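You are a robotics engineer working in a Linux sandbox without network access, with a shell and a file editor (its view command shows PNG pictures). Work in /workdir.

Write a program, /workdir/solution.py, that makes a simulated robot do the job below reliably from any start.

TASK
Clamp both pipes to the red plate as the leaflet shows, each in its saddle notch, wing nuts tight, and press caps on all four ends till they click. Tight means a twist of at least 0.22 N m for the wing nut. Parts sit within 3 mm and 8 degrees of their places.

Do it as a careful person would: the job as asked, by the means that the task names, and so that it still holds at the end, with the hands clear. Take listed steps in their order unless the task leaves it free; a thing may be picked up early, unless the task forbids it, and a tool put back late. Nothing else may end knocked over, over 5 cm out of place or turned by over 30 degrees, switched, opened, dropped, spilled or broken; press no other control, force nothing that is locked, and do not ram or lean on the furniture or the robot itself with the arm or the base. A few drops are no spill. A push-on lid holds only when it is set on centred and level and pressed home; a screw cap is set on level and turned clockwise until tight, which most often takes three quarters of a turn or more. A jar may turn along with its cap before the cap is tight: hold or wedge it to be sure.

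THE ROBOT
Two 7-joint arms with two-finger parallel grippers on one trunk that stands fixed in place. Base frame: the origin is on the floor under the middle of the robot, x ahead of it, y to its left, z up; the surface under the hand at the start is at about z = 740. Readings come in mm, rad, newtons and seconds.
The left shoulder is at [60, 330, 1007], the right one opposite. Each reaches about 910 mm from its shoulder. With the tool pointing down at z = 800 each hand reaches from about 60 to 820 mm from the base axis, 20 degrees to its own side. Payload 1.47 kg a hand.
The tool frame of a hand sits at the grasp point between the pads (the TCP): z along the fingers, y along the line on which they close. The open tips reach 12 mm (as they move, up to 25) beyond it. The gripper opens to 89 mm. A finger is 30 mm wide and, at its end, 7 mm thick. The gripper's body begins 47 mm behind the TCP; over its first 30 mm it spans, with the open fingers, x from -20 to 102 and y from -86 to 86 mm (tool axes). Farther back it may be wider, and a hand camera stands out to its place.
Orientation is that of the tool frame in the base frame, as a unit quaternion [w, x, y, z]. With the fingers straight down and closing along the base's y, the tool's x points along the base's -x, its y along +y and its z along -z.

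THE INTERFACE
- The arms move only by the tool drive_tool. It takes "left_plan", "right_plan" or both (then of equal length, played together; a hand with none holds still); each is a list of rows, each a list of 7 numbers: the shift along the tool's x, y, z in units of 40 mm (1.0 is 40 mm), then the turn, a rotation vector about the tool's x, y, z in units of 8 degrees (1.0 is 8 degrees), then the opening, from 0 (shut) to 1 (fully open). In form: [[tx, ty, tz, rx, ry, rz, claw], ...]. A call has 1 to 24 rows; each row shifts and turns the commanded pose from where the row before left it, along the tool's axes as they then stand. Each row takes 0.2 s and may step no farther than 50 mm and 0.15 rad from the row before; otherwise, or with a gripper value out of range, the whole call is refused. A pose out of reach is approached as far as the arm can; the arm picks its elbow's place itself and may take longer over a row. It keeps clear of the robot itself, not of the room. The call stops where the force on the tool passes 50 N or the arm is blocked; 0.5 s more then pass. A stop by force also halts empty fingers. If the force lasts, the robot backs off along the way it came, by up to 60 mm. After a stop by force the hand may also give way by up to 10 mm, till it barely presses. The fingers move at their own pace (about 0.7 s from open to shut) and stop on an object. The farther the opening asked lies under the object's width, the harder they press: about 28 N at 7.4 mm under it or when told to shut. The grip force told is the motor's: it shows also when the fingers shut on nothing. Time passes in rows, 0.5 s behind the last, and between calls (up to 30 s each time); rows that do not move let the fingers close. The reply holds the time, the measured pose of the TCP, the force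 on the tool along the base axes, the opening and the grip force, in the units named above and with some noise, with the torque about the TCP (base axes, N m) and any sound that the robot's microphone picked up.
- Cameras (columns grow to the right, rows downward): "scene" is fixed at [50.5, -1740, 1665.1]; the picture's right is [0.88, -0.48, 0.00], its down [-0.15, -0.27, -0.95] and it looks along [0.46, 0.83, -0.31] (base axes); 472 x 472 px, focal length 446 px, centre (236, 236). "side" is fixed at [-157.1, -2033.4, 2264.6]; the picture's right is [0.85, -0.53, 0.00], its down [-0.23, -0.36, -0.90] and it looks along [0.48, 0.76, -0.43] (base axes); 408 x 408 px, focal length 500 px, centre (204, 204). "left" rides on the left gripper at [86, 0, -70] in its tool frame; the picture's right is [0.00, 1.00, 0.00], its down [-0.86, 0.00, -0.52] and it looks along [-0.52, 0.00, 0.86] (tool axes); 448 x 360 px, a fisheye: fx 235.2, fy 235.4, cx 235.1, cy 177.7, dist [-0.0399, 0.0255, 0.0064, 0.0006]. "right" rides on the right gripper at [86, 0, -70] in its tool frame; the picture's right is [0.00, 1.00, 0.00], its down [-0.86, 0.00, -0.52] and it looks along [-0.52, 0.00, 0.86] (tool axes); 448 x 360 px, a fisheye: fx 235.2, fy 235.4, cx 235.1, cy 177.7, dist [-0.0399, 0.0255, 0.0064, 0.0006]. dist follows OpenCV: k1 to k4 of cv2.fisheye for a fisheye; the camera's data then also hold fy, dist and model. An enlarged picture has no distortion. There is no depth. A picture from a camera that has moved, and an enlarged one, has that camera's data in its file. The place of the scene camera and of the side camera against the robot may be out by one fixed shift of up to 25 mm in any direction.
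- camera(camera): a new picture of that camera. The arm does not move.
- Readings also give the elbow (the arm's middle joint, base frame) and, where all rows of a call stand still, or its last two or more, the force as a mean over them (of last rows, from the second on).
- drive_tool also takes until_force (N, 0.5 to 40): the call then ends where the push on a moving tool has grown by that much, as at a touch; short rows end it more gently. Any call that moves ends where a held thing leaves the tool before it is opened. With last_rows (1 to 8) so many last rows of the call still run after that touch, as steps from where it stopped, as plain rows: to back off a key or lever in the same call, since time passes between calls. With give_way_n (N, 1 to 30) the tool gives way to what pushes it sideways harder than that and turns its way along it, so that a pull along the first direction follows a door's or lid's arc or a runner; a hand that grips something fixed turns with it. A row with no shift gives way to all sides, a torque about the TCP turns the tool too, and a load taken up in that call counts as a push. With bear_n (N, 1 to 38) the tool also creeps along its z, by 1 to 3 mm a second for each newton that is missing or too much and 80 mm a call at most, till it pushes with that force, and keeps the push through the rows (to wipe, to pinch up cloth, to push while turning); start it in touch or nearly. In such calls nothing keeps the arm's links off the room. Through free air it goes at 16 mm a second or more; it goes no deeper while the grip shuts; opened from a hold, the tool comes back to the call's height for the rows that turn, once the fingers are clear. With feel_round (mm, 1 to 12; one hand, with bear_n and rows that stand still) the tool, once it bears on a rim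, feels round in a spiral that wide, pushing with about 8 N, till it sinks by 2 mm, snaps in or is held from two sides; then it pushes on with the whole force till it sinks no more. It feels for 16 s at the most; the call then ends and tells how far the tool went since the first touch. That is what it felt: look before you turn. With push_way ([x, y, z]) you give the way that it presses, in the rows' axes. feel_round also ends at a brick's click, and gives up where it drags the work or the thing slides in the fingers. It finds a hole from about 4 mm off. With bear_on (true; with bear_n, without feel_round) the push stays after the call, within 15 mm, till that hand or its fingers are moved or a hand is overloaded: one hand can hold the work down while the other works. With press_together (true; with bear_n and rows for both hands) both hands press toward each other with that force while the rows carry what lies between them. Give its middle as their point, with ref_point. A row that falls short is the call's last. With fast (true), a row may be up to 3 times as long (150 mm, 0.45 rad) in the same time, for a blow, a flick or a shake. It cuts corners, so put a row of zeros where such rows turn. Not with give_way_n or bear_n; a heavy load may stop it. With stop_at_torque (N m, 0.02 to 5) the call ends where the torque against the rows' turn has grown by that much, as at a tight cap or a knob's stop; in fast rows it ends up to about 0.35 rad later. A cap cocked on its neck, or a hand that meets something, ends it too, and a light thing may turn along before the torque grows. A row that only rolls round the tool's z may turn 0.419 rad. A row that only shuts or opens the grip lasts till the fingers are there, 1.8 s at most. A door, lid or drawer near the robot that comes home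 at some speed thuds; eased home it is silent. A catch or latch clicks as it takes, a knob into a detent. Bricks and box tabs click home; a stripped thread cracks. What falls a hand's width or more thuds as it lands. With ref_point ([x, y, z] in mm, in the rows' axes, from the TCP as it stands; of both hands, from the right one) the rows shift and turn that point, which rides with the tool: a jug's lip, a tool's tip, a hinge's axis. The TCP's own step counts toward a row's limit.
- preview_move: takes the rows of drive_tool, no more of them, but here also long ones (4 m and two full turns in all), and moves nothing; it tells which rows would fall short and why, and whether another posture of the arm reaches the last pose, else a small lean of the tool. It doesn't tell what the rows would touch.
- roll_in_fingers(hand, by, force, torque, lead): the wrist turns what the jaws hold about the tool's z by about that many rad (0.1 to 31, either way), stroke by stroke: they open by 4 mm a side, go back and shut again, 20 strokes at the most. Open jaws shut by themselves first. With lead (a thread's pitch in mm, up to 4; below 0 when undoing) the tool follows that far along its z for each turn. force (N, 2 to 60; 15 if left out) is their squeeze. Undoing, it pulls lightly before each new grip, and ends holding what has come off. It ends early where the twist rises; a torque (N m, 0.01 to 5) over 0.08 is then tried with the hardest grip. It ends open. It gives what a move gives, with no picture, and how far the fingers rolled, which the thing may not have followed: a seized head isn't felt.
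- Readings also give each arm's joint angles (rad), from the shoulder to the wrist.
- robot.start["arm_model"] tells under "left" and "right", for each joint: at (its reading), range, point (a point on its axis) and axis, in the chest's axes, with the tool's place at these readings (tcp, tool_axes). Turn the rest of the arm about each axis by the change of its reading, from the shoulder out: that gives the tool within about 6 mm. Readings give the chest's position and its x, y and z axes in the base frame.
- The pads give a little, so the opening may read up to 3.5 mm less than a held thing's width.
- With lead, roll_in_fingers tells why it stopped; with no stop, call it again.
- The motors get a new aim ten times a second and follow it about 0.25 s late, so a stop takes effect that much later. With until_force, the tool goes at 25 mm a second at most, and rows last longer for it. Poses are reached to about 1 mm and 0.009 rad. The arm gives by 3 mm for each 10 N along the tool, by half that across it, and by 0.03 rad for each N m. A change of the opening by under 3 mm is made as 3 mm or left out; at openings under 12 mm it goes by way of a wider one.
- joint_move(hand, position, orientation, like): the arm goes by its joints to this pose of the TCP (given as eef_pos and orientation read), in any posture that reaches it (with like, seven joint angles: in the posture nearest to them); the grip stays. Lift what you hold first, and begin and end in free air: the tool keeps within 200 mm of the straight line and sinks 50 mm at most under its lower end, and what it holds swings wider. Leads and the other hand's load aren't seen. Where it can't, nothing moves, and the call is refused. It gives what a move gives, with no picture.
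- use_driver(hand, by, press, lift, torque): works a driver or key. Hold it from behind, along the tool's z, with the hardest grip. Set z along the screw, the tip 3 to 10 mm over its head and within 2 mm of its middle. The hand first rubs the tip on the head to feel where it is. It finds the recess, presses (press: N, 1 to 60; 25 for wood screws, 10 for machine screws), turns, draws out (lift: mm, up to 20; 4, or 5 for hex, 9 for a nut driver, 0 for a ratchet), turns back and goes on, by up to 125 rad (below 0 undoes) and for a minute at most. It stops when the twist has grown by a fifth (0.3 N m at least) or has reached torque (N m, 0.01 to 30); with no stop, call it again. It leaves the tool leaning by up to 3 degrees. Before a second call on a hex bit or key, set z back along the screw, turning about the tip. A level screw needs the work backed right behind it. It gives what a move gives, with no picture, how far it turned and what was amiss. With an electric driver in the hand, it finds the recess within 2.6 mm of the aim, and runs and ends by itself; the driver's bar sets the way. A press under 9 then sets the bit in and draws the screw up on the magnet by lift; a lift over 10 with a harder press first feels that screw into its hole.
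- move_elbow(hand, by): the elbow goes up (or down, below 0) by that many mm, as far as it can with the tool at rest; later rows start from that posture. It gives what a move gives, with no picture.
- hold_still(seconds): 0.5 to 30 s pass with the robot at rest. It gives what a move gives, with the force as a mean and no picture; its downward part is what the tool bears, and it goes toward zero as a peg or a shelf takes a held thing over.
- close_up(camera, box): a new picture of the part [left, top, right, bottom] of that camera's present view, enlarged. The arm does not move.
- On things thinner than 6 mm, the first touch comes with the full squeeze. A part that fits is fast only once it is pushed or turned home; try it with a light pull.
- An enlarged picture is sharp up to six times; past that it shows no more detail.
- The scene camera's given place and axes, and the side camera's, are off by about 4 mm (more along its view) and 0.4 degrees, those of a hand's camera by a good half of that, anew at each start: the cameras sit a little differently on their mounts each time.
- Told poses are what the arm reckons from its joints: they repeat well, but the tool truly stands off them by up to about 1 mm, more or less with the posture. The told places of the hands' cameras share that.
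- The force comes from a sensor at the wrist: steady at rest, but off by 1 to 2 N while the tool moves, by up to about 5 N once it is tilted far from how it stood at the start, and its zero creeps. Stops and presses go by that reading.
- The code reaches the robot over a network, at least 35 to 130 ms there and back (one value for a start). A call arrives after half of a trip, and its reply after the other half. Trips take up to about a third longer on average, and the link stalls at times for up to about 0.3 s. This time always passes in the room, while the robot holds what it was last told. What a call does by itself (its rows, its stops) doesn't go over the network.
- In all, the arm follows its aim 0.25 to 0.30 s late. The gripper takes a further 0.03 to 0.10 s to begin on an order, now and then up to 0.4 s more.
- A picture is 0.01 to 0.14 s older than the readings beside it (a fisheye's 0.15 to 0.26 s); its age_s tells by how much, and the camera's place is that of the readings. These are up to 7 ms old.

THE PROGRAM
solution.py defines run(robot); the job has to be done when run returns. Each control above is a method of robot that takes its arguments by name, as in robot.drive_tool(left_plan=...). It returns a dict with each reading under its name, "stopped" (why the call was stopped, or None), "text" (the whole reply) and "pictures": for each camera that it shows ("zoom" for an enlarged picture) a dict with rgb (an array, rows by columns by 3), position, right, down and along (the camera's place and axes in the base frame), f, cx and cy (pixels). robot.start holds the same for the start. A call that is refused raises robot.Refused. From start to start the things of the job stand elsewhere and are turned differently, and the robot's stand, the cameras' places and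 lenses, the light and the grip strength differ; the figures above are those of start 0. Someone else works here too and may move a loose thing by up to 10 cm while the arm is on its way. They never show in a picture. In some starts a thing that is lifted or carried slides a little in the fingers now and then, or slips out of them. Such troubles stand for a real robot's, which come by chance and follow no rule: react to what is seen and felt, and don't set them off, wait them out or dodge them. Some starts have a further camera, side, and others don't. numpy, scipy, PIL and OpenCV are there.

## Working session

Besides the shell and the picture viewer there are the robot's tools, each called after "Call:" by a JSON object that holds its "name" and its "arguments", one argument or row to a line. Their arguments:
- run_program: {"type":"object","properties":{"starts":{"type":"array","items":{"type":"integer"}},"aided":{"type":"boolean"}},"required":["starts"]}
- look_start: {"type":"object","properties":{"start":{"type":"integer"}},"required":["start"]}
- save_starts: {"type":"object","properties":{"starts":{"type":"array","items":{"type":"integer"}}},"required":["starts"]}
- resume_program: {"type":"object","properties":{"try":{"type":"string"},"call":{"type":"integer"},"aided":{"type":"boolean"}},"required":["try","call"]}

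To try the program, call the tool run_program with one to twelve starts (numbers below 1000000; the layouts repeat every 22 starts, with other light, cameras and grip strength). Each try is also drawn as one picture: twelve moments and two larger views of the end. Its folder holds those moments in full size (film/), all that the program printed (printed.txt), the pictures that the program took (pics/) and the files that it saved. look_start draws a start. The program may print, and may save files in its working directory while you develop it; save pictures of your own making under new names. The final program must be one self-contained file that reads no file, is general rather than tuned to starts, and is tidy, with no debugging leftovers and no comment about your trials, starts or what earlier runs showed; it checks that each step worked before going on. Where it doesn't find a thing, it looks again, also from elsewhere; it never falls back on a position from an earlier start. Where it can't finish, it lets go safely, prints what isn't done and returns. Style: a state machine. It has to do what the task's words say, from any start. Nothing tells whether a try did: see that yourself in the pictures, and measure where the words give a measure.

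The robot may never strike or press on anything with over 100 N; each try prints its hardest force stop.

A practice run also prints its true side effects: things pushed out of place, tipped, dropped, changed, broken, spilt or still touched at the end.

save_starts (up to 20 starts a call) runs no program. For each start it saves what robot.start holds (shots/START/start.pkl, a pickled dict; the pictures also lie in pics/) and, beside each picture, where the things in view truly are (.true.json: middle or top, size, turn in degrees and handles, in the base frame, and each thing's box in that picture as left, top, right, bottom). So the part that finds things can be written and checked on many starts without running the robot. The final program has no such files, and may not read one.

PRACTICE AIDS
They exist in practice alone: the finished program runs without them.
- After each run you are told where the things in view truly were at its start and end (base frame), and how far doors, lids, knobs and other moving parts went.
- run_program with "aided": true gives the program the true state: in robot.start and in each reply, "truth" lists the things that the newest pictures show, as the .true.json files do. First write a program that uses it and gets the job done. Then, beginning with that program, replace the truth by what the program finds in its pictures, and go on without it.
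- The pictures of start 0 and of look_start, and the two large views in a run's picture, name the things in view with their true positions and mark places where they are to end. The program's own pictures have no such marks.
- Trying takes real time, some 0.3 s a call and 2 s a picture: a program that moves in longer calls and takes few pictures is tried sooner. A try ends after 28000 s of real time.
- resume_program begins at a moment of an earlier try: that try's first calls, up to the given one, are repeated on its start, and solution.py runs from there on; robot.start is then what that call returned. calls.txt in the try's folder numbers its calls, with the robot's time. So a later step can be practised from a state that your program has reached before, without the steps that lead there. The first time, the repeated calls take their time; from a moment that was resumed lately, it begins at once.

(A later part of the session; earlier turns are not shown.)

```bash
cd /workdir/src; cat c_arm.py d_kinds.py
```

```text
# ---------------------------------------------------------------- an arm

class Arm:
    """One arm with its gripper and camera; aim is the pose that it was last sent to."""

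    def __init__(self, robot, name):
        self.robot, self.name = robot, name
        self.side = 1 if name == 'left' else -1
        self.shoulder = np.array([60.0, self.side * 330.0])
        self.home = upright((380, self.side * 430, 1000), np.pi)
        self.reply = robot.start
        self.aim = self.measured()
        self.claw = 1.0
        self.mount = MOUNT
        self.grey = np.full(3, 110, np.float32)
        self.lens = View(robot.start['pictures'][name], self)
        self.plate = None
        self.parked = False
        self.partner = None     # the other arm, while it holds the same part and follows every move

    def reading(self, what):
        return np.asarray(self.reply[f'{self.name}_{what}'], float)

    @property
    def opening(self):
        return float(self.reading('width'))

    @property
    def table(self):
        return at(self.plate)[2] - PLATE_HEIGHT

    def measured(self):
        pose = shift(*self.reading('eef_pos'))
        pose[:3, :3] = Rotation.from_quat(np.roll(self.reading('orientation'), -1)).as_matrix()
        return pose

    def posture(self, pose):
        """The tool's lean (a level rotation vector) and its yaw, unwrapped round the wrist's middle."""
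        axis = np.cross([0, 0, -1], pose[:3, 2])
        lean = axis / max(norm(axis), 1e-9) * np.arccos(np.clip(-pose[2, 2], -1, 1))
        middle = self.easy_yaw(carry(pose, (0, 0, -250)))
        return lean, middle + wrap(heading(turn(*-lean) @ pose) - middle)

    def easy_yaw(self, point):
        """The yaw at which the wrist is in the middle of its travel."""
        x, y = point[:2] - self.shoulder
        return np.pi + np.arctan2(y, x)

    def twist(self, pose):
        return self.posture(pose)[1] - self.easy_yaw(carry(pose, (0, 0, -250)))

    def strain(self, pose):
        """How near the pose lies to the limits of the arm's reach and the wrist's travel; 1 is at a limit."""
        wrist = carry(pose, (0, 0, -250))
        reach = norm(wrist - (*self.shoulder, 1007))
        return max((reach - 595) / 100, (330 - reach) / 100, (abs(self.twist(pose)) / DEG - 90) / 60, 0)

    def within_reach(self, pose):
        """The pose, drawn toward the shoulder as far as it takes."""
        while self.strain(pose) > 0.8 and norm(at(pose)[:2] - self.shoulder) > 450:
            pose = shift(*0.01 * (self.shoulder - at(pose)[:2])) @ pose
        return pose

    def figures(self, pose):
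        return np.r_[at(pose), np.hstack(self.posture(pose))]

    def between(self, start, goal, count):
        """So many poses that lead evenly from start to goal, the way round that the wrist can go."""
        return [shift(*q[:3]) @ turn(*q[3:6]) @ turn(z=q[6]) @ DOWN
                for q in np.linspace(self.figures(start), self.figures(goal), count + 1)[1:]]

    def path(self, goals, step):
        """Poses from the aim through the goals, each within one row of the one before."""
        poses = [self.aim]
        for goal in goals:
            way = self.figures(goal) - self.figures(poses[-1])
            swing = (norm(way[3:6]) + abs(way[6])) / (0.05 if self.partner else 0.14)
            poses += self.between(poses[-1], goal, int(max(norm(way[:3]) / step, swing)) + 1)
        return poses

    def rows(self, poses):
        steps = [inv(a) @ b for a, b in zip(poses, poses[1:])]
        return [[*map(float, at(step) / 40), *map(float, rotvec(step) / (8 * DEG)), self.claw] for step in steps]

    def follow(self, poses, **options):
        """Drive along poses that begin at the aim. Returns whether it got through without a stop."""
        paths = {self: poses}
        if self.partner:
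            paths[self.partner] = [pose @ inv(self.aim) @ self.partner.aim for pose in poses]
        for first in range(0, len(poses) - 1, 24):
            legs = {arm: path[first:first + 25] for arm, path in paths.items()}
            reply = self.robot.drive_tool(**{f'{arm.name}_plan': arm.rows(leg) for arm, leg in legs.items()}, **options)
            for arm, leg in legs.items():
                arm.reply, arm.parked = reply, False
                arm.aim = arm.measured() if reply['stopped'] else leg[-1]
            if reply['stopped']:
                return False
        return True

    def move(self, *goals, step=45.0, opening=None):
        """Go through free air."""
        if opening is not None:
            self.claw = min(1.0, opening / FULL_OPENING)
        arms = list(filter(None, (self, self.partner)))
        for way in (goals, goals[-1:]):
            if not self.follow(self.path(way, step) + [goals[-1]] * 2):
                raise Trouble(f'the {self.name} arm was stopped: {self.reply["stopped"]}')
            if all([arm.arrived() for arm in arms]):
                return
            dev_note('short', gap(self.aim, goals[-1])[0])
        raise Trouble(f'the {self.name} arm fell short by {gap(self.aim, goals[-1])[0]:.0f} mm')

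    def arrived(self):
        """Whether the tool is at its aim; if not, the aim becomes the pose that it has reached."""
        if gap(self.aim, self.measured())[0] > 2:
            self.rest()
        distance, angle = gap(self.aim, self.measured())
        if distance > 3 or angle > 2 * DEG:
            self.aim = self.measured()
            return False
        return True

    def roll(self, angle, step=0.41, **options):
        """Turn about the tool's z, clockwise as seen from above. Returns whether it got through without a stop."""
        start, count = self.aim, int(abs(angle) / step) + 1
        return self.follow([start @ turn(z=part) for part in np.linspace(0, angle, count + 1)], **options)

    def reaches(self, *goals):
        """Whether the arm could go through the goals from where it stands."""
        reply = self.robot.preview_move(**{f'{self.name}_plan': self.rows([self.aim] + [
            pose for start, goal in zip((self.aim, *goals), goals) for pose in self.between(start, goal, 4)])})
        dev_note('preview', reply) if 'fall short' in str(reply) else None
        return f'{self.name} hand would fall short' not in reply

    def feel(self, way, force, step=2.0):
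        """Move by way until the push grows by force. Returns the part of the way that is left."""
        start, way = self.aim, np.asarray(way, float)
        if self.follow(self.path([shift(*way) @ start], step), until_force=force):
            return 0.0
        gone = (at(self.aim) - at(start)) @ way / norm(way)
        self.aim = shift(*(way * gone / norm(way))) @ start
        return norm(way) - gone

    def press(self, force, **options):
        """Let the tool creep on until it pushes with that force."""
        self.follow([self.aim] * 3, bear_n=force, **options)
        dev_note('press', self.reply['text'].split('chest axes')[1].split('\n')[1:])
        self.aim = self.measured()

    def grip(self, opening):
        """Drive the fingers to the opening, or until they hold something; returns the opening read."""
        self.claw = min(1.0, opening / FULL_OPENING)
        self.follow([self.aim] * 2)
        return self.opening

    def rest(self, seconds=0.5):
        self.reply = self.robot.hold_still(seconds=seconds)

    def holds(self, width, doubt=0.0):
        """Whether the fingers press on something that wide."""
        return self.reading('grasp_force') > 6 and -4 - doubt < self.opening - width < 2.5 + doubt

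    def unwind(self):
        """Go home by the joints, into a posture from which the whole table is reached."""
        self.reply = self.robot.joint_move(hand=self.name, position=at(self.home).tolist(), orientation=[0, 1, 0, 0],
                                           like=[0, -0.34, 0, 2.35, 0, 1.14, 0])
        self.aim, self.parked = self.measured(), True

    def look(self):
        return self.noted(self.robot.camera(camera=self.name)['pictures'][self.name])

    def zoom(self, points, margin=8.0):
        """An enlarged picture of the points and so many mm around them."""
        seen = carry(inv(self.aim @ self.mount), points)
        uv = self.lens.pixels(seen)
        half = max(np.ptp(uv, axis=0).max() / 2 + margin * self.lens.focal[0] / norm(seen.mean(axis=0)), 38)
        middle = np.clip((uv.min(axis=0) + uv.max(axis=0)) / 2, 0, self.lens.size)
        box = np.r_[np.maximum(middle - half, 0), np.minimum(middle + half, self.lens.size)]
        return self.noted(self.robot.close_up(camera=self.name, box=[int(v) for v in box])['pictures']['zoom'])

    def noted(self, picture):
        """A picture tells the tool's pose finely, so the aim is drawn toward it."""
        view = View(picture, self)
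        self.aim = nudge(self.aim, 0.5 * np.r_[at(view.tool) - at(self.aim), rotvec(view.tool @ inv(self.aim))])
        return view


# ---------------------------------------------------------------- the kinds of parts

def over_plate(plate, point, margin=0.0):
    return bool((np.abs(carry(inv(plate), point)[:2]) < np.array([87.6, 135.1]) + margin).all())


def patches(plan, mask, area):
    """The middles of the mask's patches of about that area; a patch of two or three times as much is split."""
    labels, count = ndimage.label(mask > 0.5)
    shares = np.bincount(labels.ravel(), minlength=count + 1) * plan.cell ** 2 / area
    middles = []
    for label in 1 + np.flatnonzero((shares[1:] > 0.3) & (shares[1:] < 3.5)):
        points = plan.points[labels == label]
        along = points @ np.linalg.eigh(np.cov(points.T))[1][:, -1]
        pieces = np.array_split(points[along.argsort()], max(1, int(shares[label] + 0.25)))
        middles += [piece.mean(axis=0) for piece in pieces]
    return middles


def along_sight(view, point, level):
    """Where the view's line of sight through the point meets the level."""
    eye = at(view.pose)
    return eye + (point - eye) * (level - eye[2]) / (point[2] - eye[2])


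def bearing(vector):
    return np.arctan2(vector[1], vector[0])


class Kind:
    """What a kind of part looks like, how it comes to rest and where it can be gripped."""

    name = ''
    shapes = []
    colour = ''
    area = 0.0
    rests = [(np.eye(4), np.pi)]    # poses on a level surface, each with the turn after which it looks the same
    least_score = 0.6
    spacing = 25.0                  # the least distance between two such parts
    view_height, view_ahead = 170.0, 25.0       # where the camera goes for a close look

    def __init__(self):
        self.cloud = wireframe([solid for shape in self.shapes for solid in shape.solids])
        self.marks = self.shapes                # the shapes whose outline is sharp against the table
        self.telling = corners(self.shapes)     # what has to show for the part to be spotted

    def ground(self, view, point):
        """The point of the plate or the table on which a thing seen at the point would lie."""
        plate, table = view.arm.plate, view.arm.table
        level = at(plate)[2] if over_plate(plate, along_sight(view, point, at(plate)[2]), -2) else table
        return along_sight(view, point, level + 8) - (0, 0, 8)

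    def spot(self, plan):
        """Rough poses of such parts in the plan, each with a score."""
        found = []
        for middle in patches(plan, plan.mask(self.colour), self.area):
            ground = self.ground(plan.view, middle)
            found.append(max((recognise(plan.view, self.colour, ground, 14, self.shapes, raised(rest, ground[2]),
                                        np.arange(0, period, 10 * DEG)) for rest, period in self.rests),
                             key=lambda entry: entry[0]))
        return [(score, pose) for score, pose in found if score > self.least_score]

    def variants(self, pose):
        """The poses that a part spotted in that pose may really have."""
        return [pose]

    def underside(self, pose):
        return corners(self.shapes, pose)[:, 2].min()

    def seats(self, place, pose):
        """The poses at the place that a part which now lies in that pose can be brought to."""
        return [place, place @ turn(z=np.pi)]


class Saddle(Kind):
    colour = 'green'
    area = 2500.0

    def __init__(self, name, notches_up):
        self.name, self.notches_up = name, notches_up
        self.shapes = [saddle_shape().moved(np.eye(4) if notches_up else shift(z=SADDLE_HEIGHT) @ turn(y=np.pi))]
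        super().__init__()

    def stripes(self, view, pose):
        """How unevenly the top is lit along its length: notches show as stripes."""
        along = np.linspace(-28, 28, 57)
        lines = [carry(pose, np.c_[np.full(57, x), along, np.full(57, 12.0)]) for x in (-8, 8)]
        light = np.mean([sample(view.layer('light'), view.project(line)) for line in lines], axis=0)
        return np.std(light - np.polyval(np.polyfit(along, light, 2), along)) / light.mean()

    def spot(self, plan):
        return [(score, pose) for score, pose in super().spot(plan)
                if (self.stripes(plan.view, pose) > 0.027) == self.notches_up]

    def grips(self, pose):
        top, yaw = carry(pose, (0, 0, SADDLE_HEIGHT)), heading(pose)
        ends = [grasp(top, yaw + flip, 67.7, 11, offset, cost=abs(offset) / 5)
                for flip in (0, np.pi) for offset in (0, -9, 9)]
        return ends + [grasp(top, yaw + flip, 30.2, 11 if self.notches_up else 5.5, offset, cost=1 + abs(offset) / 5)
                       for flip in (-np.pi / 2, np.pi / 2) for offset in (0, -10, 10, -20, 20)]


class Nut(Kind):
    name = 'wing nut'
    shapes = [nut_shape()]
    colour = 'yellow'
    area = 420.0
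    on_hub, on_wings = (shift(z=z) @ turn(y=tilt * DEG) @ shift(z=-10) for z, tilt in ((7.5, 92), (6.8, 122)))
    rests = [(on_hub, 2 * np.pi), (np.eye(4), np.pi)]
    least_score = 0.45
    spacing = 16.0

    @staticmethod
    def stands(pose):
        return pose[2, 2] > 0.8

    def variants(self, pose):
        if self.stands(pose):
            return [pose]
        ground = shift(*carry(pose, (0, 0, 10))[:2], self.underside(pose) + 0.5) @ turn(z=bearing(pose[:3, 2]))
        return [ground @ self.on_hub, ground @ self.on_wings]

    def grips(self, pose):
        if self.stands(pose):
            return [grasp(carry(pose, (0, 0, 20)), heading(pose) + flip, 4.4, 5.5) for flip in (np.pi / 2, -np.pi / 2)]
        yaw, outline = bearing(pose[:3, 2]) + np.pi, self.shapes[0].corners * (0, 1, 1)
        tips = self.underside(pose) + 2.6
        grips = [grasp((*carry(pose, (0, 0, 10))[:2], tips), yaw + flip, 20, 0, offset, cost=3 + abs(offset) / 5)
                 for flip in (-np.pi / 2, np.pi / 2) for offset in (0, -9, 9)]
        for skew in np.array([0, 12, -12, 24, -24, 55, -55, 72, -72]) * DEG:
            across, along = np.array([0, np.cos(skew), np.sin(skew)]), np.array([0, -np.sin(skew), np.cos(skew)])
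            a, b = outline[np.argsort(outline @ across)[[0, -1]]]
            stagger = abs((b - a) @ along) / 2
            middle = (*carry(pose, (a + b) / 2)[:2], tips)
            grips += [grasp(middle, bearing(pose[:3, :3] @ along) + flip, (b - a) @ across, 0, offset,
                            cost=abs(offset + 5) / 5 + stagger)
                      for flip in (np.pi, 0) for offset in (-5, -10, 3, 7, 11) if abs(offset) + stagger < 13.5]
        return grips

    def seats(self, place, pose):
        return [place @ turn(z=yaw * DEG) for yaw in range(0, 360, 45)] if self.stands(pose) else []


class Cap(Kind):
    """Its frame lies in its middle, with x toward the open end."""

    name = 'cap'
    shapes = [Shape('yellow', [carry(ALONG_X, rod(10.5, -10, 10))])]
    colour = 'cap'
    area = 480.0
    rests = [(shift(z=17), np.pi)]

    def grips(self, pose):
        return [grasp(at(pose), heading(pose) + flip, 21, 4.5, offset) for flip, offset in ((0, -11), (np.pi, 11))]

    def seats(self, place, pose):
        return [place]


class Cover(Kind):
    name = 'cover plate'
    shapes = [Shape('any', [slab(15, 34.3, 0, COVER_HEIGHT)])]

    def __init__(self):
        super().__init__()
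        self.marks = [Shape('any', [outline]) for outline in (slab(14.7, 34, COVER_HEIGHT, COVER_HEIGHT),
                                                              ring(4.7, COVER_HEIGHT))]

    def spot(self, plan):
        """Steel may look like the table, so a cover is found by its dark hole and its straight edges."""
        view = plan.view
        light = np.log(plan.redraw(view.layer('light')) + 0.02)
        hole = cv2.GaussianBlur(light, (0, 0), 7 / plan.cell) - cv2.GaussianBlur(light, (0, 0), 2 / plan.cell)
        peaks = (hole == ndimage.maximum_filter(hole, 9)) & (hole > 0.15) & plan.valid
        coloured = np.maximum.reduce([view.mask(colour) for colour in ('red', 'green', 'yellow')])
        found = []
        for point in plan.points[peaks]:
            wood = sample(view.mask('yellow'), view.project(point + np.r_[ring(22), ring(30)])).mean() > 0.04
            top = along_sight(view, point, view.arm.table + 20 if wood else self.ground(view, point)[2] + COVER_HEIGHT)
            rim = view.project(top + ring(10))
            shade = sample(view.layer('light'), np.r_[view.project([top]), rim])
            if sample(coloured, rim).mean() < 0.15 and shade[0] < 0.8 * shade[1:].min():
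                poses = [shift(*top) @ turn(z=yaw) @ shift(z=-COVER_HEIGHT) for yaw in np.arange(0, 180, 3) * DEG]
                found.append(max(((self.edged(view, pose), pose) for pose in poses), key=lambda entry: entry[0]))
        return [(score, pose) for score, pose in found if score > self.least_score]

    def edged(self, view, pose):
        """How clearly the picture changes across the edges of a cover in that pose."""
        points = [(x, y, COVER_HEIGHT) for x in (-15, 15) for y in np.linspace(-30, 30, 11)]
        points += [(x, y, COVER_HEIGHT) for y in (-34.3, 34.3) for x in np.linspace(-11, 11, 4)]
        outward = np.array(points) * (np.abs(points) >= (15, 34, np.inf)) / (15, 34.3, 1)
        shades = np.array([[sample(channel, view.project(carry(pose, points + outward * offset)))
                            for channel in cv2.split(view.balanced())] for offset in (-3, -1, 1, 3)])
        return float(np.minimum(np.abs(shades[1:] - shades[0]).mean(axis=1).max(axis=0) / 0.25, 1).mean())

    def grips(self, pose):
        top = carry(pose, (0, 0, COVER_HEIGHT))
        return [grasp(top, heading(pose) + quarters * np.pi / 2, 30 if quarters % 2 else 68.6, depth,
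                      cost=quarters % 2 + 2 * (6 - depth)) for quarters in range(4) for depth in (6, 3.7)]


class Pipe(Kind):
    spacing = 2000.0
    view_height, view_ahead = 270.0, 70.0

    def __init__(self, name, half_span, depth, bend, holds):
        self.name, self.half_span, self.depth, self.holds = name, half_span, depth, holds
        self.shapes = pipe_shapes(half_span, depth, bend)
        super().__init__()
        self.marks = self.shapes[:1]
        self.telling = block((-10, 70), (-half_span - 16, half_span + 16), (0,))

    def hexagons(self, pose):
        return carry(pose, [(0, self.half_span, 0), (0, -self.half_span, 0)])

    def spot(self, plan):
        """A pipe is a pair of brass hexagons, the right way apart, with a shiny leg behind each."""
        view = plan.view
        brass = [along_sight(view, point, view.arm.table + 13) for point in patches(plan, plan.mask('yellow'), 450)]
        found = []
        for a, b in itertools.permutations(brass, 2):
            if abs(norm(b - a) - 2 * self.half_span) < 7:
                pose = (shift(*(a + b)[:2] / 2, view.arm.table + 11) @ turn(z=bearing(b - a) - np.pi / 2)
                        @ turn(y=3 / self.depth))
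                found.append((min(self.shiny(view, pose, side) for side in (-1, 1)), pose))
        return [(score, pose) for score, pose in found if score > self.least_score]

    def shiny(self, view, pose, side):
        """The share of a leg that shows brighter than what lies beside it."""
        across = np.arange(-16, 17, 2.0)
        points = carry(pose, [(x, side * self.half_span + y, 0) for x in np.linspace(15, 100, 10) for y in across])
        shade = sample(view.layer('steel'), view.project(points)).reshape(10, -1)
        seen = view.shows(points).reshape(10, -1).all(axis=1)
        shines = shade[:, 3:-3].max(axis=1) > 1.25 * np.maximum(shade[:, 0], shade[:, -1])
        return shines[seen].sum() / max(seen.sum(), 4)

    def grips(self, pose, sides=(1, -1)):
        return [grasp(carry(pose, (x, side * self.half_span, 0)), heading(pose) + np.pi, 16, 7, lean=lean * DEG, cost=cost)
                for side in sides for cost, x in enumerate(self.holds) for lean in (0, 15, 30)]

    def seats(self, place, pose):
        return [place]


LOWER, UPPER = Saddle('lower saddle', True), Saddle('upper saddle', False)
INNER, OUTER = Pipe('inner pipe', 65, 140, 30, (36,)), Pipe('outer pipe', 105, 180.6, 48, (110, 32))
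COVER, NUT, CAP = Cover(), Nut(), Cap()
KINDS = (INNER, OUTER, LOWER, UPPER, COVER, CAP, NUT)


class Part:
    """A part in a pose, spotted from that far away; view is the close picture that it was measured in."""

    def __init__(self, kind, pose, distance=0.0):
        self.kind, self.pose, self.distance, self.view = kind, pose, distance, None

    @property
    def cloud(self):
        return carry(self.pose, self.kind.cloud)

    @property
    def middle(self):
        return corners(self.kind.marks, self.pose).mean(axis=0)


Step = namedtuple('Step', 'kind place')

PIPE_PLACE = shift(-117.5, 0, 17)
STACK_TOP = 35.5
STEPS = ([Step(LOWER, raised(stud, PAD_TOP)) for stud in STUDS]
         + [Step(INNER, PIPE_PLACE), Step(OUTER, PIPE_PLACE)]
         + [Step(UPPER, raised(stud, STACK_TOP - COVER_HEIGHT - SADDLE_HEIGHT)) for stud in STUDS]
         + [Step(COVER, raised(stud, STACK_TOP - COVER_HEIGHT)) for stud in STUDS]
         + [Step(NUT, raised(stud, STUD_TOP)) for stud in STUDS]
         + [Step(CAP, PIPE_PLACE @ shift(-18, y)) for y in (105, 65, -65, -105)])
FINISHED_CLOUD = np.vstack([carry(step.place, step.kind.cloud) for step in STEPS])
```

```bash
cd /workdir/src; cat e_bench.py f_plan.py
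```

```text
# ---------------------------------------------------------------- the bench

TABLE_TINT = (0.9, 1.0, 1.06)
TRAVEL_HEIGHT = 125.0
LEAFLET_CLOUD = grid((0, 150), (-212, 212), 0, 6) @ [[1, 0, 260 / 150], [0, 1, 0], [0, 0, 1]]


def find_plate(view):
    """A rough pose of the plate from the red patch in the view; its size tells its height."""
    level = 766.0
    for _ in range(2):
        plan = Plan(view, level, (350, -350), (850, 350), 2.0)
        patch = plan.largest(plan.mask('red') > 0.5)[:, :2].astype(np.float32)
        if len(patch) < 5000:
            return None
        middle, sides, angle = cv2.minAreaRect(patch)
        scale = 270.2 / max(sides)
        eye = at(view.pose)
        centre = eye + (np.r_[middle, level] - eye) * scale
        level = centre[2]
    if abs(min(sides) * scale - 177) > 10:
        return None
    return shift(*centre) @ turn(z=(angle * DEG + np.pi / 4) % (np.pi / 2) - np.pi / 4)


def find_leaflet(view):
    """The pose of the middle of the leaflet's foot, from the white margin along it."""
    margin = [Shape('paper', [block((0, 15), (-212, 212), (0,))])]
    score, foot = recognise(view, 'paper', carry(view.arm.plate, (150, 0, 0)), np.array([110, 250]), margin,
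                            shift(z=view.arm.table), np.arange(-16, 17, 2) * DEG, 3.0)
    return foot if score > 0.15 else None


def calibrate(arm, plate):
    """Measure the plate and the camera's true seat on the hand, from pictures of the plate and the fingers."""
    views = []
    for twist in (130, 45, -45, -130):
        point = carry(plate, (-20, 0, 175))
        arm.move(arm.within_reach(upright(point, arm.easy_yaw(point) + arm.side * twist * DEG)))
        views.append(arm.zoom(corners(PLATE, plate)))
    plate, _ = fit(PLATE, views[:1], plate, (10, 10, 10, 1e-6, 1e-6, 0.05), (12, 6, 3))
    arm.move(upright(carry(plate, (-60, arm.side * 330, 175)), np.pi))
    sightings = list(itertools.product(views, PLATE))
    for opening in (60, 25):
        arm.grip(opening)
        arm.rest()
        fingers = finger_shape(arm.opening)
        sightings.append((arm.zoom(carry(arm.aim, fingers.corners[fingers.corners[:, 2] > -5]), 12), fingers))

    def unpack(x):
        return MOUNT @ shift(*x[:3]) @ turn(*x[3:6]), nudge(plate, np.r_[x[6:9], 0, 0, x[9]])

    def placing(x):
        mount, pose = unpack(x)
        return [inv(mount) if shape.colour == 'dark' else inv(view.tool @ mount) @ pose for view, shape in sightings]

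    x, support = align(sightings, placing, (4, 4, 6, 0.01, 0.01, 0.01, 10, 10, 10, 0.03), (8, 5, 3, 2, 1.2, 1))
    if support < 0.45:
        raise Trouble('the pictures of the plate and the fingers do not agree')
    arm.mount, arm.plate = unpack(x)


def off_sight(view, point, others):
    """How near the line of sight through the point passes to the nearest of the others."""
    eye = at(view.pose)
    return np.linalg.norm(np.cross(others - eye, (point - eye) / norm(point - eye)), axis=1).min()


class Bench:
    """What is known to lie on the table, and the ways over it."""

    def __init__(self, robot):
        self.arms = self.left, self.right = Arm(robot, 'left'), Arm(robot, 'right')
        self.leaflet = None
        self.rack = np.zeros((0, 3))
        self.loose = []
        self.mounted = []

    @property
    def plate(self):
        return self.left.plate

    @property
    def table(self):
        return self.left.table

    def assembly(self):
        return np.vstack([carry(self.plate, PLATE_CLOUD), self.leaflet] + [part.cloud for part in self.mounted])

    def obstacles(self, besides=None):
        return np.vstack([self.assembly(), self.rack] + [part.cloud for part in self.loose if part is not besides])

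    def parts(self, kind):
        return [part for part in self.loose if part.kind is kind]

    def in_the_way(self, part):
        return cKDTree(carry(self.plate, FINISHED_CLOUD)[:, :2]).query(part.middle[:2])[0] < 40

    def free_spots(self, besides, room):
        """Points of the table with so much room round them, now and when the job is done."""
        spots = carry(self.plate, grid((-215, 60), (-480, 480), -PLATE_HEIGHT, 20))
        taken = [self.obstacles(besides), carry(self.plate, FINISHED_CLOUD)]
        taken += [carry(pipe.pose, grid((0, 140), (-65, 65), 0, 20)) for pipe in self.parts(INNER) + self.parts(OUTER)]
        return spots[cKDTree(np.vstack(taken)[:, :2]).query(spots[:, :2])[0] > room]

    def acquaint(self, arm):
        """Let the arm find the plate and calibrate its camera."""
        for x, y, z in ((600, 110, 1070), (540, 0, 1040), (650, 220, 1060)):
            arm.move(arm.within_reach(upright((x, arm.side * y, z), np.pi)), opening=FULL_OPENING)
            view = arm.look()
            plan = Plan(view, 740, (400, -300), (700, 300), 4.0)
            arm.grey = np.float32(np.median(plan.redraw(view.rgb)[plan.valid & (plan.mask('red') < 0.1)], axis=0) / TABLE_TINT)
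            view.layers.clear()
            plate = find_plate(view)
            if plate is not None:
                return calibrate(arm, plate)
        raise Trouble('the plate was not found')

    def locate_leaflet(self, arm):
        for x, y in ((-30, 0), (-60, 80), (0, -80)):
            point = carry(arm.plate, (x, y, 310))
            arm.move(arm.within_reach(upright(point, arm.easy_yaw(point) - arm.side * 130 * DEG)), opening=FULL_OPENING)
            foot = find_leaflet(arm.look())
            if foot is not None:
                self.leaflet = carry(foot, LEAFLET_CLOUD)
                return
        raise Trouble('the leaflet was not found')

    def travel(self, arm, goal, load=None, opening=None):
        """Take the hand, and the points of its load, to the goal: over all parts and round the leaflet."""
        hang = 0 if load is None else max(at(pose)[2] - carry(pose, load)[:, 2].min() - 30 for pose in (arm.aim, goal))
        height = max(self.table + TRAVEL_HEIGHT + max(hang, 0), min(at(arm.aim)[2], at(goal)[2]))
        up, over = (at_height(pose, max(height, at(pose)[2])) for pose in (arm.aim, goal))
        poses, paper = arm.between(up, over, 12), cKDTree(self.leaflet)
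        near = any(clearance(pose, FULL_OPENING, self.leaflet) < 12
                   or load is not None and paper.query(carry(pose, load))[0].min() < 15 for pose in poses)
        front = self.leaflet[:, 0].min() - 90
        detour = [shift(x=min(0, front - at(pose)[0])) @ pose for pose in (up, over)] if near else []
        arm.move(up, *detour, over, goal, step=45 if load is None else 30, opening=opening)

    def park(self, arm):
        if not arm.parked:
            self.travel(arm, arm.home)
            arm.unwind()

    def call(self, arm):
        """Make room for the arm."""
        self.park(self.right if arm is self.left else self.left)

    def overlook(self, arm, point, height):
        """Bring the camera to that height over the point, with the hand on the robot's side of it."""
        self.call(arm)
        goal = arm.within_reach(upright((point[0] - 86, point[1], self.table + height - 70), np.pi))
        while clearance(goal, FULL_OPENING, self.leaflet) < 15:
            goal = shift(-10) @ goal
        self.travel(arm, goal, opening=FULL_OPENING)
        return arm.look()

    def survey(self, turn_number):
        """Look the whole table over; each turn does so from other places."""
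        self.loose = []
        x, y = at(self.plate)[:2] + ((0, 0), (-40, 50), (30, -50))[turn_number % 3]
        for arm in sorted(self.arms, key=lambda arm: arm.parked):
            for ahead, aside in ((140, 130), (-40, 110), (-40, 370), (140, 370)):
                self.notice(self.overlook(arm, (x + ahead, y + arm.side * aside), 335))
        if not len(self.rack):
            self.rack = np.vstack([self.rack] + [carry(at_height(part.pose, self.table), grid((-31, 31), (-31, 31), 6.5, 5))
                                                 for part in self.parts(CAP) + self.parts(COVER)])

    def notice(self, view, close=False):
        """Add the parts that show in the view; a close view also tells which ones are gone."""
        eye = at(view.pose)
        reach = 1.3 * (eye[2] - self.table)
        plan = Plan(view, self.table + 10, np.maximum(eye[:2] - reach, (230, -720)), eye[:2] + (reach / 3, reach), 1.5)
        if close:
            self.loose = [part for part in self.loose if norm((eye - part.middle)[:2]) > 0.6 * reach
                          or not view.shows(carry(part.pose, part.kind.telling), 8).all()]
        for kind in KINDS:
            for _, pose in sorted(kind.spot(plan), key=lambda entry: -entry[0]):
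                hidden = not view.shows(carry(pose, kind.telling), 8).all()
                part = Part(kind, pose, norm(eye - at(pose)) + 300 * hidden)
                same = [other for other in self.loose if norm(other.middle - part.middle)
                        < (kind.spacing if other.kind is kind else min(kind.spacing, other.kind.spacing, 25))]
                if (all(type(other.kind) is type(kind) and part.distance < other.distance - 5 for other in same)
                        and off_sight(view, part.middle, self.lookalikes(kind)) > 14):
                    self.loose = [other for other in self.loose if other not in same] + [part]
        others = cKDTree(self.lookalikes(NUT))
        self.loose = [part for part in self.loose if part.kind is not NUT or others.query(part.middle)[0] > 20]

    def lookalikes(self, kind):
        """Points on things that might be mistaken for a loose part of that kind."""
        points = [self.leaflet] + [carry(self.plate @ stud, block((0,), (0,), range(0, 50, 7))) for stud in STUDS]
        points += [part.middle for part in self.mounted]
        if kind is NUT:
            points += [part.middle + ring(14, -8, 8) for part in self.parts(CAP)]
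        if kind in (NUT, CAP):
            points += [part.kind.hexagons(part.pose) for part in self.loose + self.mounted if part.kind in (INNER, OUTER)]
        return np.vstack(points)


# ---------------------------------------------------------------- choosing grips

# An arm's grip number index on a part, approached with the fingers slack wider than the part.
Hold = namedtuple('Hold', 'arm index slack cost')
# The holds to take a part with, the pose to bring it to, and the state that does so.
Move = namedtuple('Move', 'holds goal state')

NUT_LEAN = 65 * DEG
PIPE_TILT = 70 * DEG


def grip_of(hold, part):
    return part.kind.grips(part.pose)[hold.index]


def tool_at(hold, part, goal):
    """The tool's pose when the held part is at the goal."""
    return goal @ inv(part.pose) @ grip_of(hold, part).tool


def tipped(hold, pipe, pose, angle=PIPE_TILT):
    """The pose with the held leg swung up round the other one: so tipped, a pipe does not turn in one hand."""
    side = np.sign(carry(inv(pipe.pose), at(grip_of(hold, pipe).tool))[1])
    free_leg = shift(y=-side * pipe.kind.half_span)
    return pose @ free_leg @ turn(x=side * angle) @ inv(free_leg)


def holds_for(bench, part, besides):
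    """The holds that can be taken on the part without touching anything but besides, cheapest first."""
    obstacles, holds = bench.obstacles(besides), []
    for arm, (index, grip) in itertools.product(bench.arms, enumerate(part.kind.grips(part.pose))):
        far_leg = part.kind is OUTER and carry(inv(part.pose), at(grip.tool))[1] * arm.side < 0
        if arm.strain(grip.tool) < 1 and not far_leg:
            for slack in (14, 7):
                room = min(clearance(grip.tool, grip.width + extra, obstacles) for extra in (0, slack))
                if room > 0.8:
                    habit = 3 if part.view and part.view.arm is not arm else 0
                    cost = grip.cost + max(0, 6 - room) + (14 - slack) / 3 + 3 * arm.strain(grip.tool) + habit
                    holds.append(Hold(arm, index, slack, cost))
    return sorted(holds, key=lambda hold: hold.cost)


def cost_at(hold, part, goal, obstacles, least_room):
    """What it costs to bring the part to the goal with that hold; infinite where it cannot be done."""
    grip, tool = grip_of(hold, part), tool_at(hold, part, goal)
    if hold.arm.strain(tool) > 1 or min(clearance(tool, grip.width + extra, obstacles) for extra in (0, 8)) < least_room:
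        return np.inf
    return hold.cost + 3 * hold.arm.strain(tool)


def direct_moves(bench, part, place, besides):
    """The ways from where the part lies straight to its place, best first; the outer pipe takes both hands."""
    obstacles = bench.obstacles(besides)

    def cost(hold, goal):
        poses = [goal] + [tipped(hold, part, pose) for pose in (part.pose, goal) if part.kind is INNER]
        return max(cost_at(hold, part, pose, obstacles, 0.2) for pose in poses)

    ways = sorted(((cost(hold, goal), hold, goal) for hold in holds_for(bench, part, besides)
                   for goal in part.kind.seats(hold.arm.plate @ place, part.pose)), key=lambda way: way[0])
    state = {INNER: 'lay_pipe', OUTER: 'lay_pipe', NUT: 'start_nut', CAP: 'press_cap'}.get(part.kind, 'slip_on')
    moves = [Move([hold], goal, state) for total, hold, goal in ways if total < np.inf]
    if part.kind is OUTER:
        lefts, rights = ([move for move in moves if move.holds[0].arm is arm][:2] for arm in bench.arms)
        return [Move(left.holds + right.holds, left.goal, state) for left in lefts for right in rights]
    return moves


def landing(part, hold, spot, tool):
    """The pose in which the part touches the table at the spot, with the tool turned as given."""
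    pose = tool @ inv(grip_of(hold, part).tool) @ part.pose
    points = corners(part.kind.shapes, pose)
    return shift(*(spot - (*points.mean(axis=0)[:2], points[:, 2].min()))) @ pose


def tipping_moves(bench, nut):
    """Ways to tip a nut from its wings onto its hub, or from there onto its foot, by leaning the hand over."""
    obstacles, spots = bench.obstacles(nut), bench.free_spots(nut, 45)
    tilt = np.arccos(nut.pose[2, 2])
    leaning = turn(y=-NUT_LEAN if tilt < 107 * DEG else 96 * DEG - tilt) @ upright((0, 0, 0), np.pi)
    holds = [hold for hold in holds_for(bench, nut, nut)
             if abs(wrap(heading(grip_of(hold, nut).tool) + np.pi - bearing(nut.pose[:3, 2]))) < 5 * DEG
             and lowest(tool_at(hold, nut, landing(nut, hold, np.zeros(3), leaning)), 38.6) > 1]
    for hold in holds[:1] + [hold for hold in holds if hold.arm is not holds[0].arm][:1]:
        shoulder = hold.arm.shoulder
        near = [spot for spot in spots if 380 < norm(spot[:2] - shoulder) < 640]
        for spot in sorted(near, key=lambda spot: norm(spot[:2] - (430, 0)))[:160:2]:
            for swing in np.array([45, -45, 70, -70]) * DEG:
                goal = landing(nut, hold, spot, turn(z=bearing(spot[:2] - shoulder) + swing) @ leaning)
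                if cost_at(hold, nut, goal, obstacles, 12) < np.inf:
                    yield Move([hold], goal, 'set_down')
                    break


def lowest(tool, opening):
    return min(carry(tool, block(*box.T))[:, 2].min() for box in hand_boxes(opening))


def relay_moves(bench, part, place):
    """Ways to a free spot; from there the part can go straight to the place, if one is given."""
    obstacles = bench.obstacles(part)
    spots = sorted(bench.free_spots(part, 50), key=lambda spot: norm(spot[:2] - (400, 0)))[:60:2]
    if place is not None and not any(over_plate(bench.plate, other.middle) for other in bench.loose):
        spots.insert(0, carry(bench.plate, (-45, 0, 0)))
    for hold, spot, yaw in itertools.product(holds_for(bench, part, part)[:3], spots, (np.pi, np.pi / 2, -np.pi / 2)):
        tool = grip_of(hold, part).tool
        goal = landing(part, hold, spot, turn(z=yaw - heading(tool)) @ tool)
        if cost_at(hold, part, goal, obstacles, 2) < np.inf and (
                place is None or direct_moves(bench, Part(part.kind, goal), place, part)):
            yield Move([hold], goal, 'set_down')


def slide_moves(bench, pipe, place):
    """Ways to slide a pipe over the table to where it can be taken to its place."""
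    obstacles = bench.obstacles(pipe)
    tree = cKDTree(obstacles)
    room = min(8, tree.query(pipe.cloud)[0].min() - 1)
    ways = np.array([(x, y, 0, 0, 0, -share * heading(pipe.pose))
                     for x in range(-90, 61, 15) for y in range(-120, 121, 15) for share in (0, 1)])
    for hold in holds_for(bench, pipe, pipe)[:2]:
        for way in sorted(ways, key=lambda way: norm(way * (1.5, 1, 0, 0, 0, 100))):
            goal, beyond = nudge(pipe.pose, way), nudge(pipe.pose, way * (1 + 12 / max(norm(way), 1)))
            if (all(tree.query(carry(nudge(pipe.pose, way * share), pipe.kind.cloud[::3]))[0].min() > room
                    for share in np.linspace(0.2, 1.2, 6)) and cost_at(hold, pipe, beyond, obstacles, 3) < np.inf
                    and all(direct_moves(bench, Part(pipe.kind, pose), place, pipe) for pose in (goal, beyond))):
                yield Move([hold], beyond, 'slide')


def possible_moves(bench, part, place):
    """The moves that bring the part nearer to its place, best first; a nut without a place is only set aside."""
    if part.kind is NUT and not NUT.stands(part.pose):
        yield from itertools.islice(tipping_moves(bench, part), 8)
        place = None
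    elif place is not None:
        yield from direct_moves(bench, part, place, part)[:6]
    yield from itertools.islice((slide_moves if part.kind in (INNER, OUTER) else relay_moves)(bench, part, place), 4)


def within_joint_limits(bench, part, move):
    """Whether the arm gets through the move from the posture that it is in."""
    hold = move.holds[0]
    poses = [part.pose, move.goal]
    if part.kind is INNER and move.state == 'lay_pipe':
        poses[1:1] = [tipped(hold, part, pose) for pose in poses]
    else:
        poses[1:1] = [at_height(pose, bench.table + 100) for pose in poses]
    return hold.arm.reaches(*(tool_at(hold, part, pose) for pose in [raised(part.pose, 100)] + poses))
```

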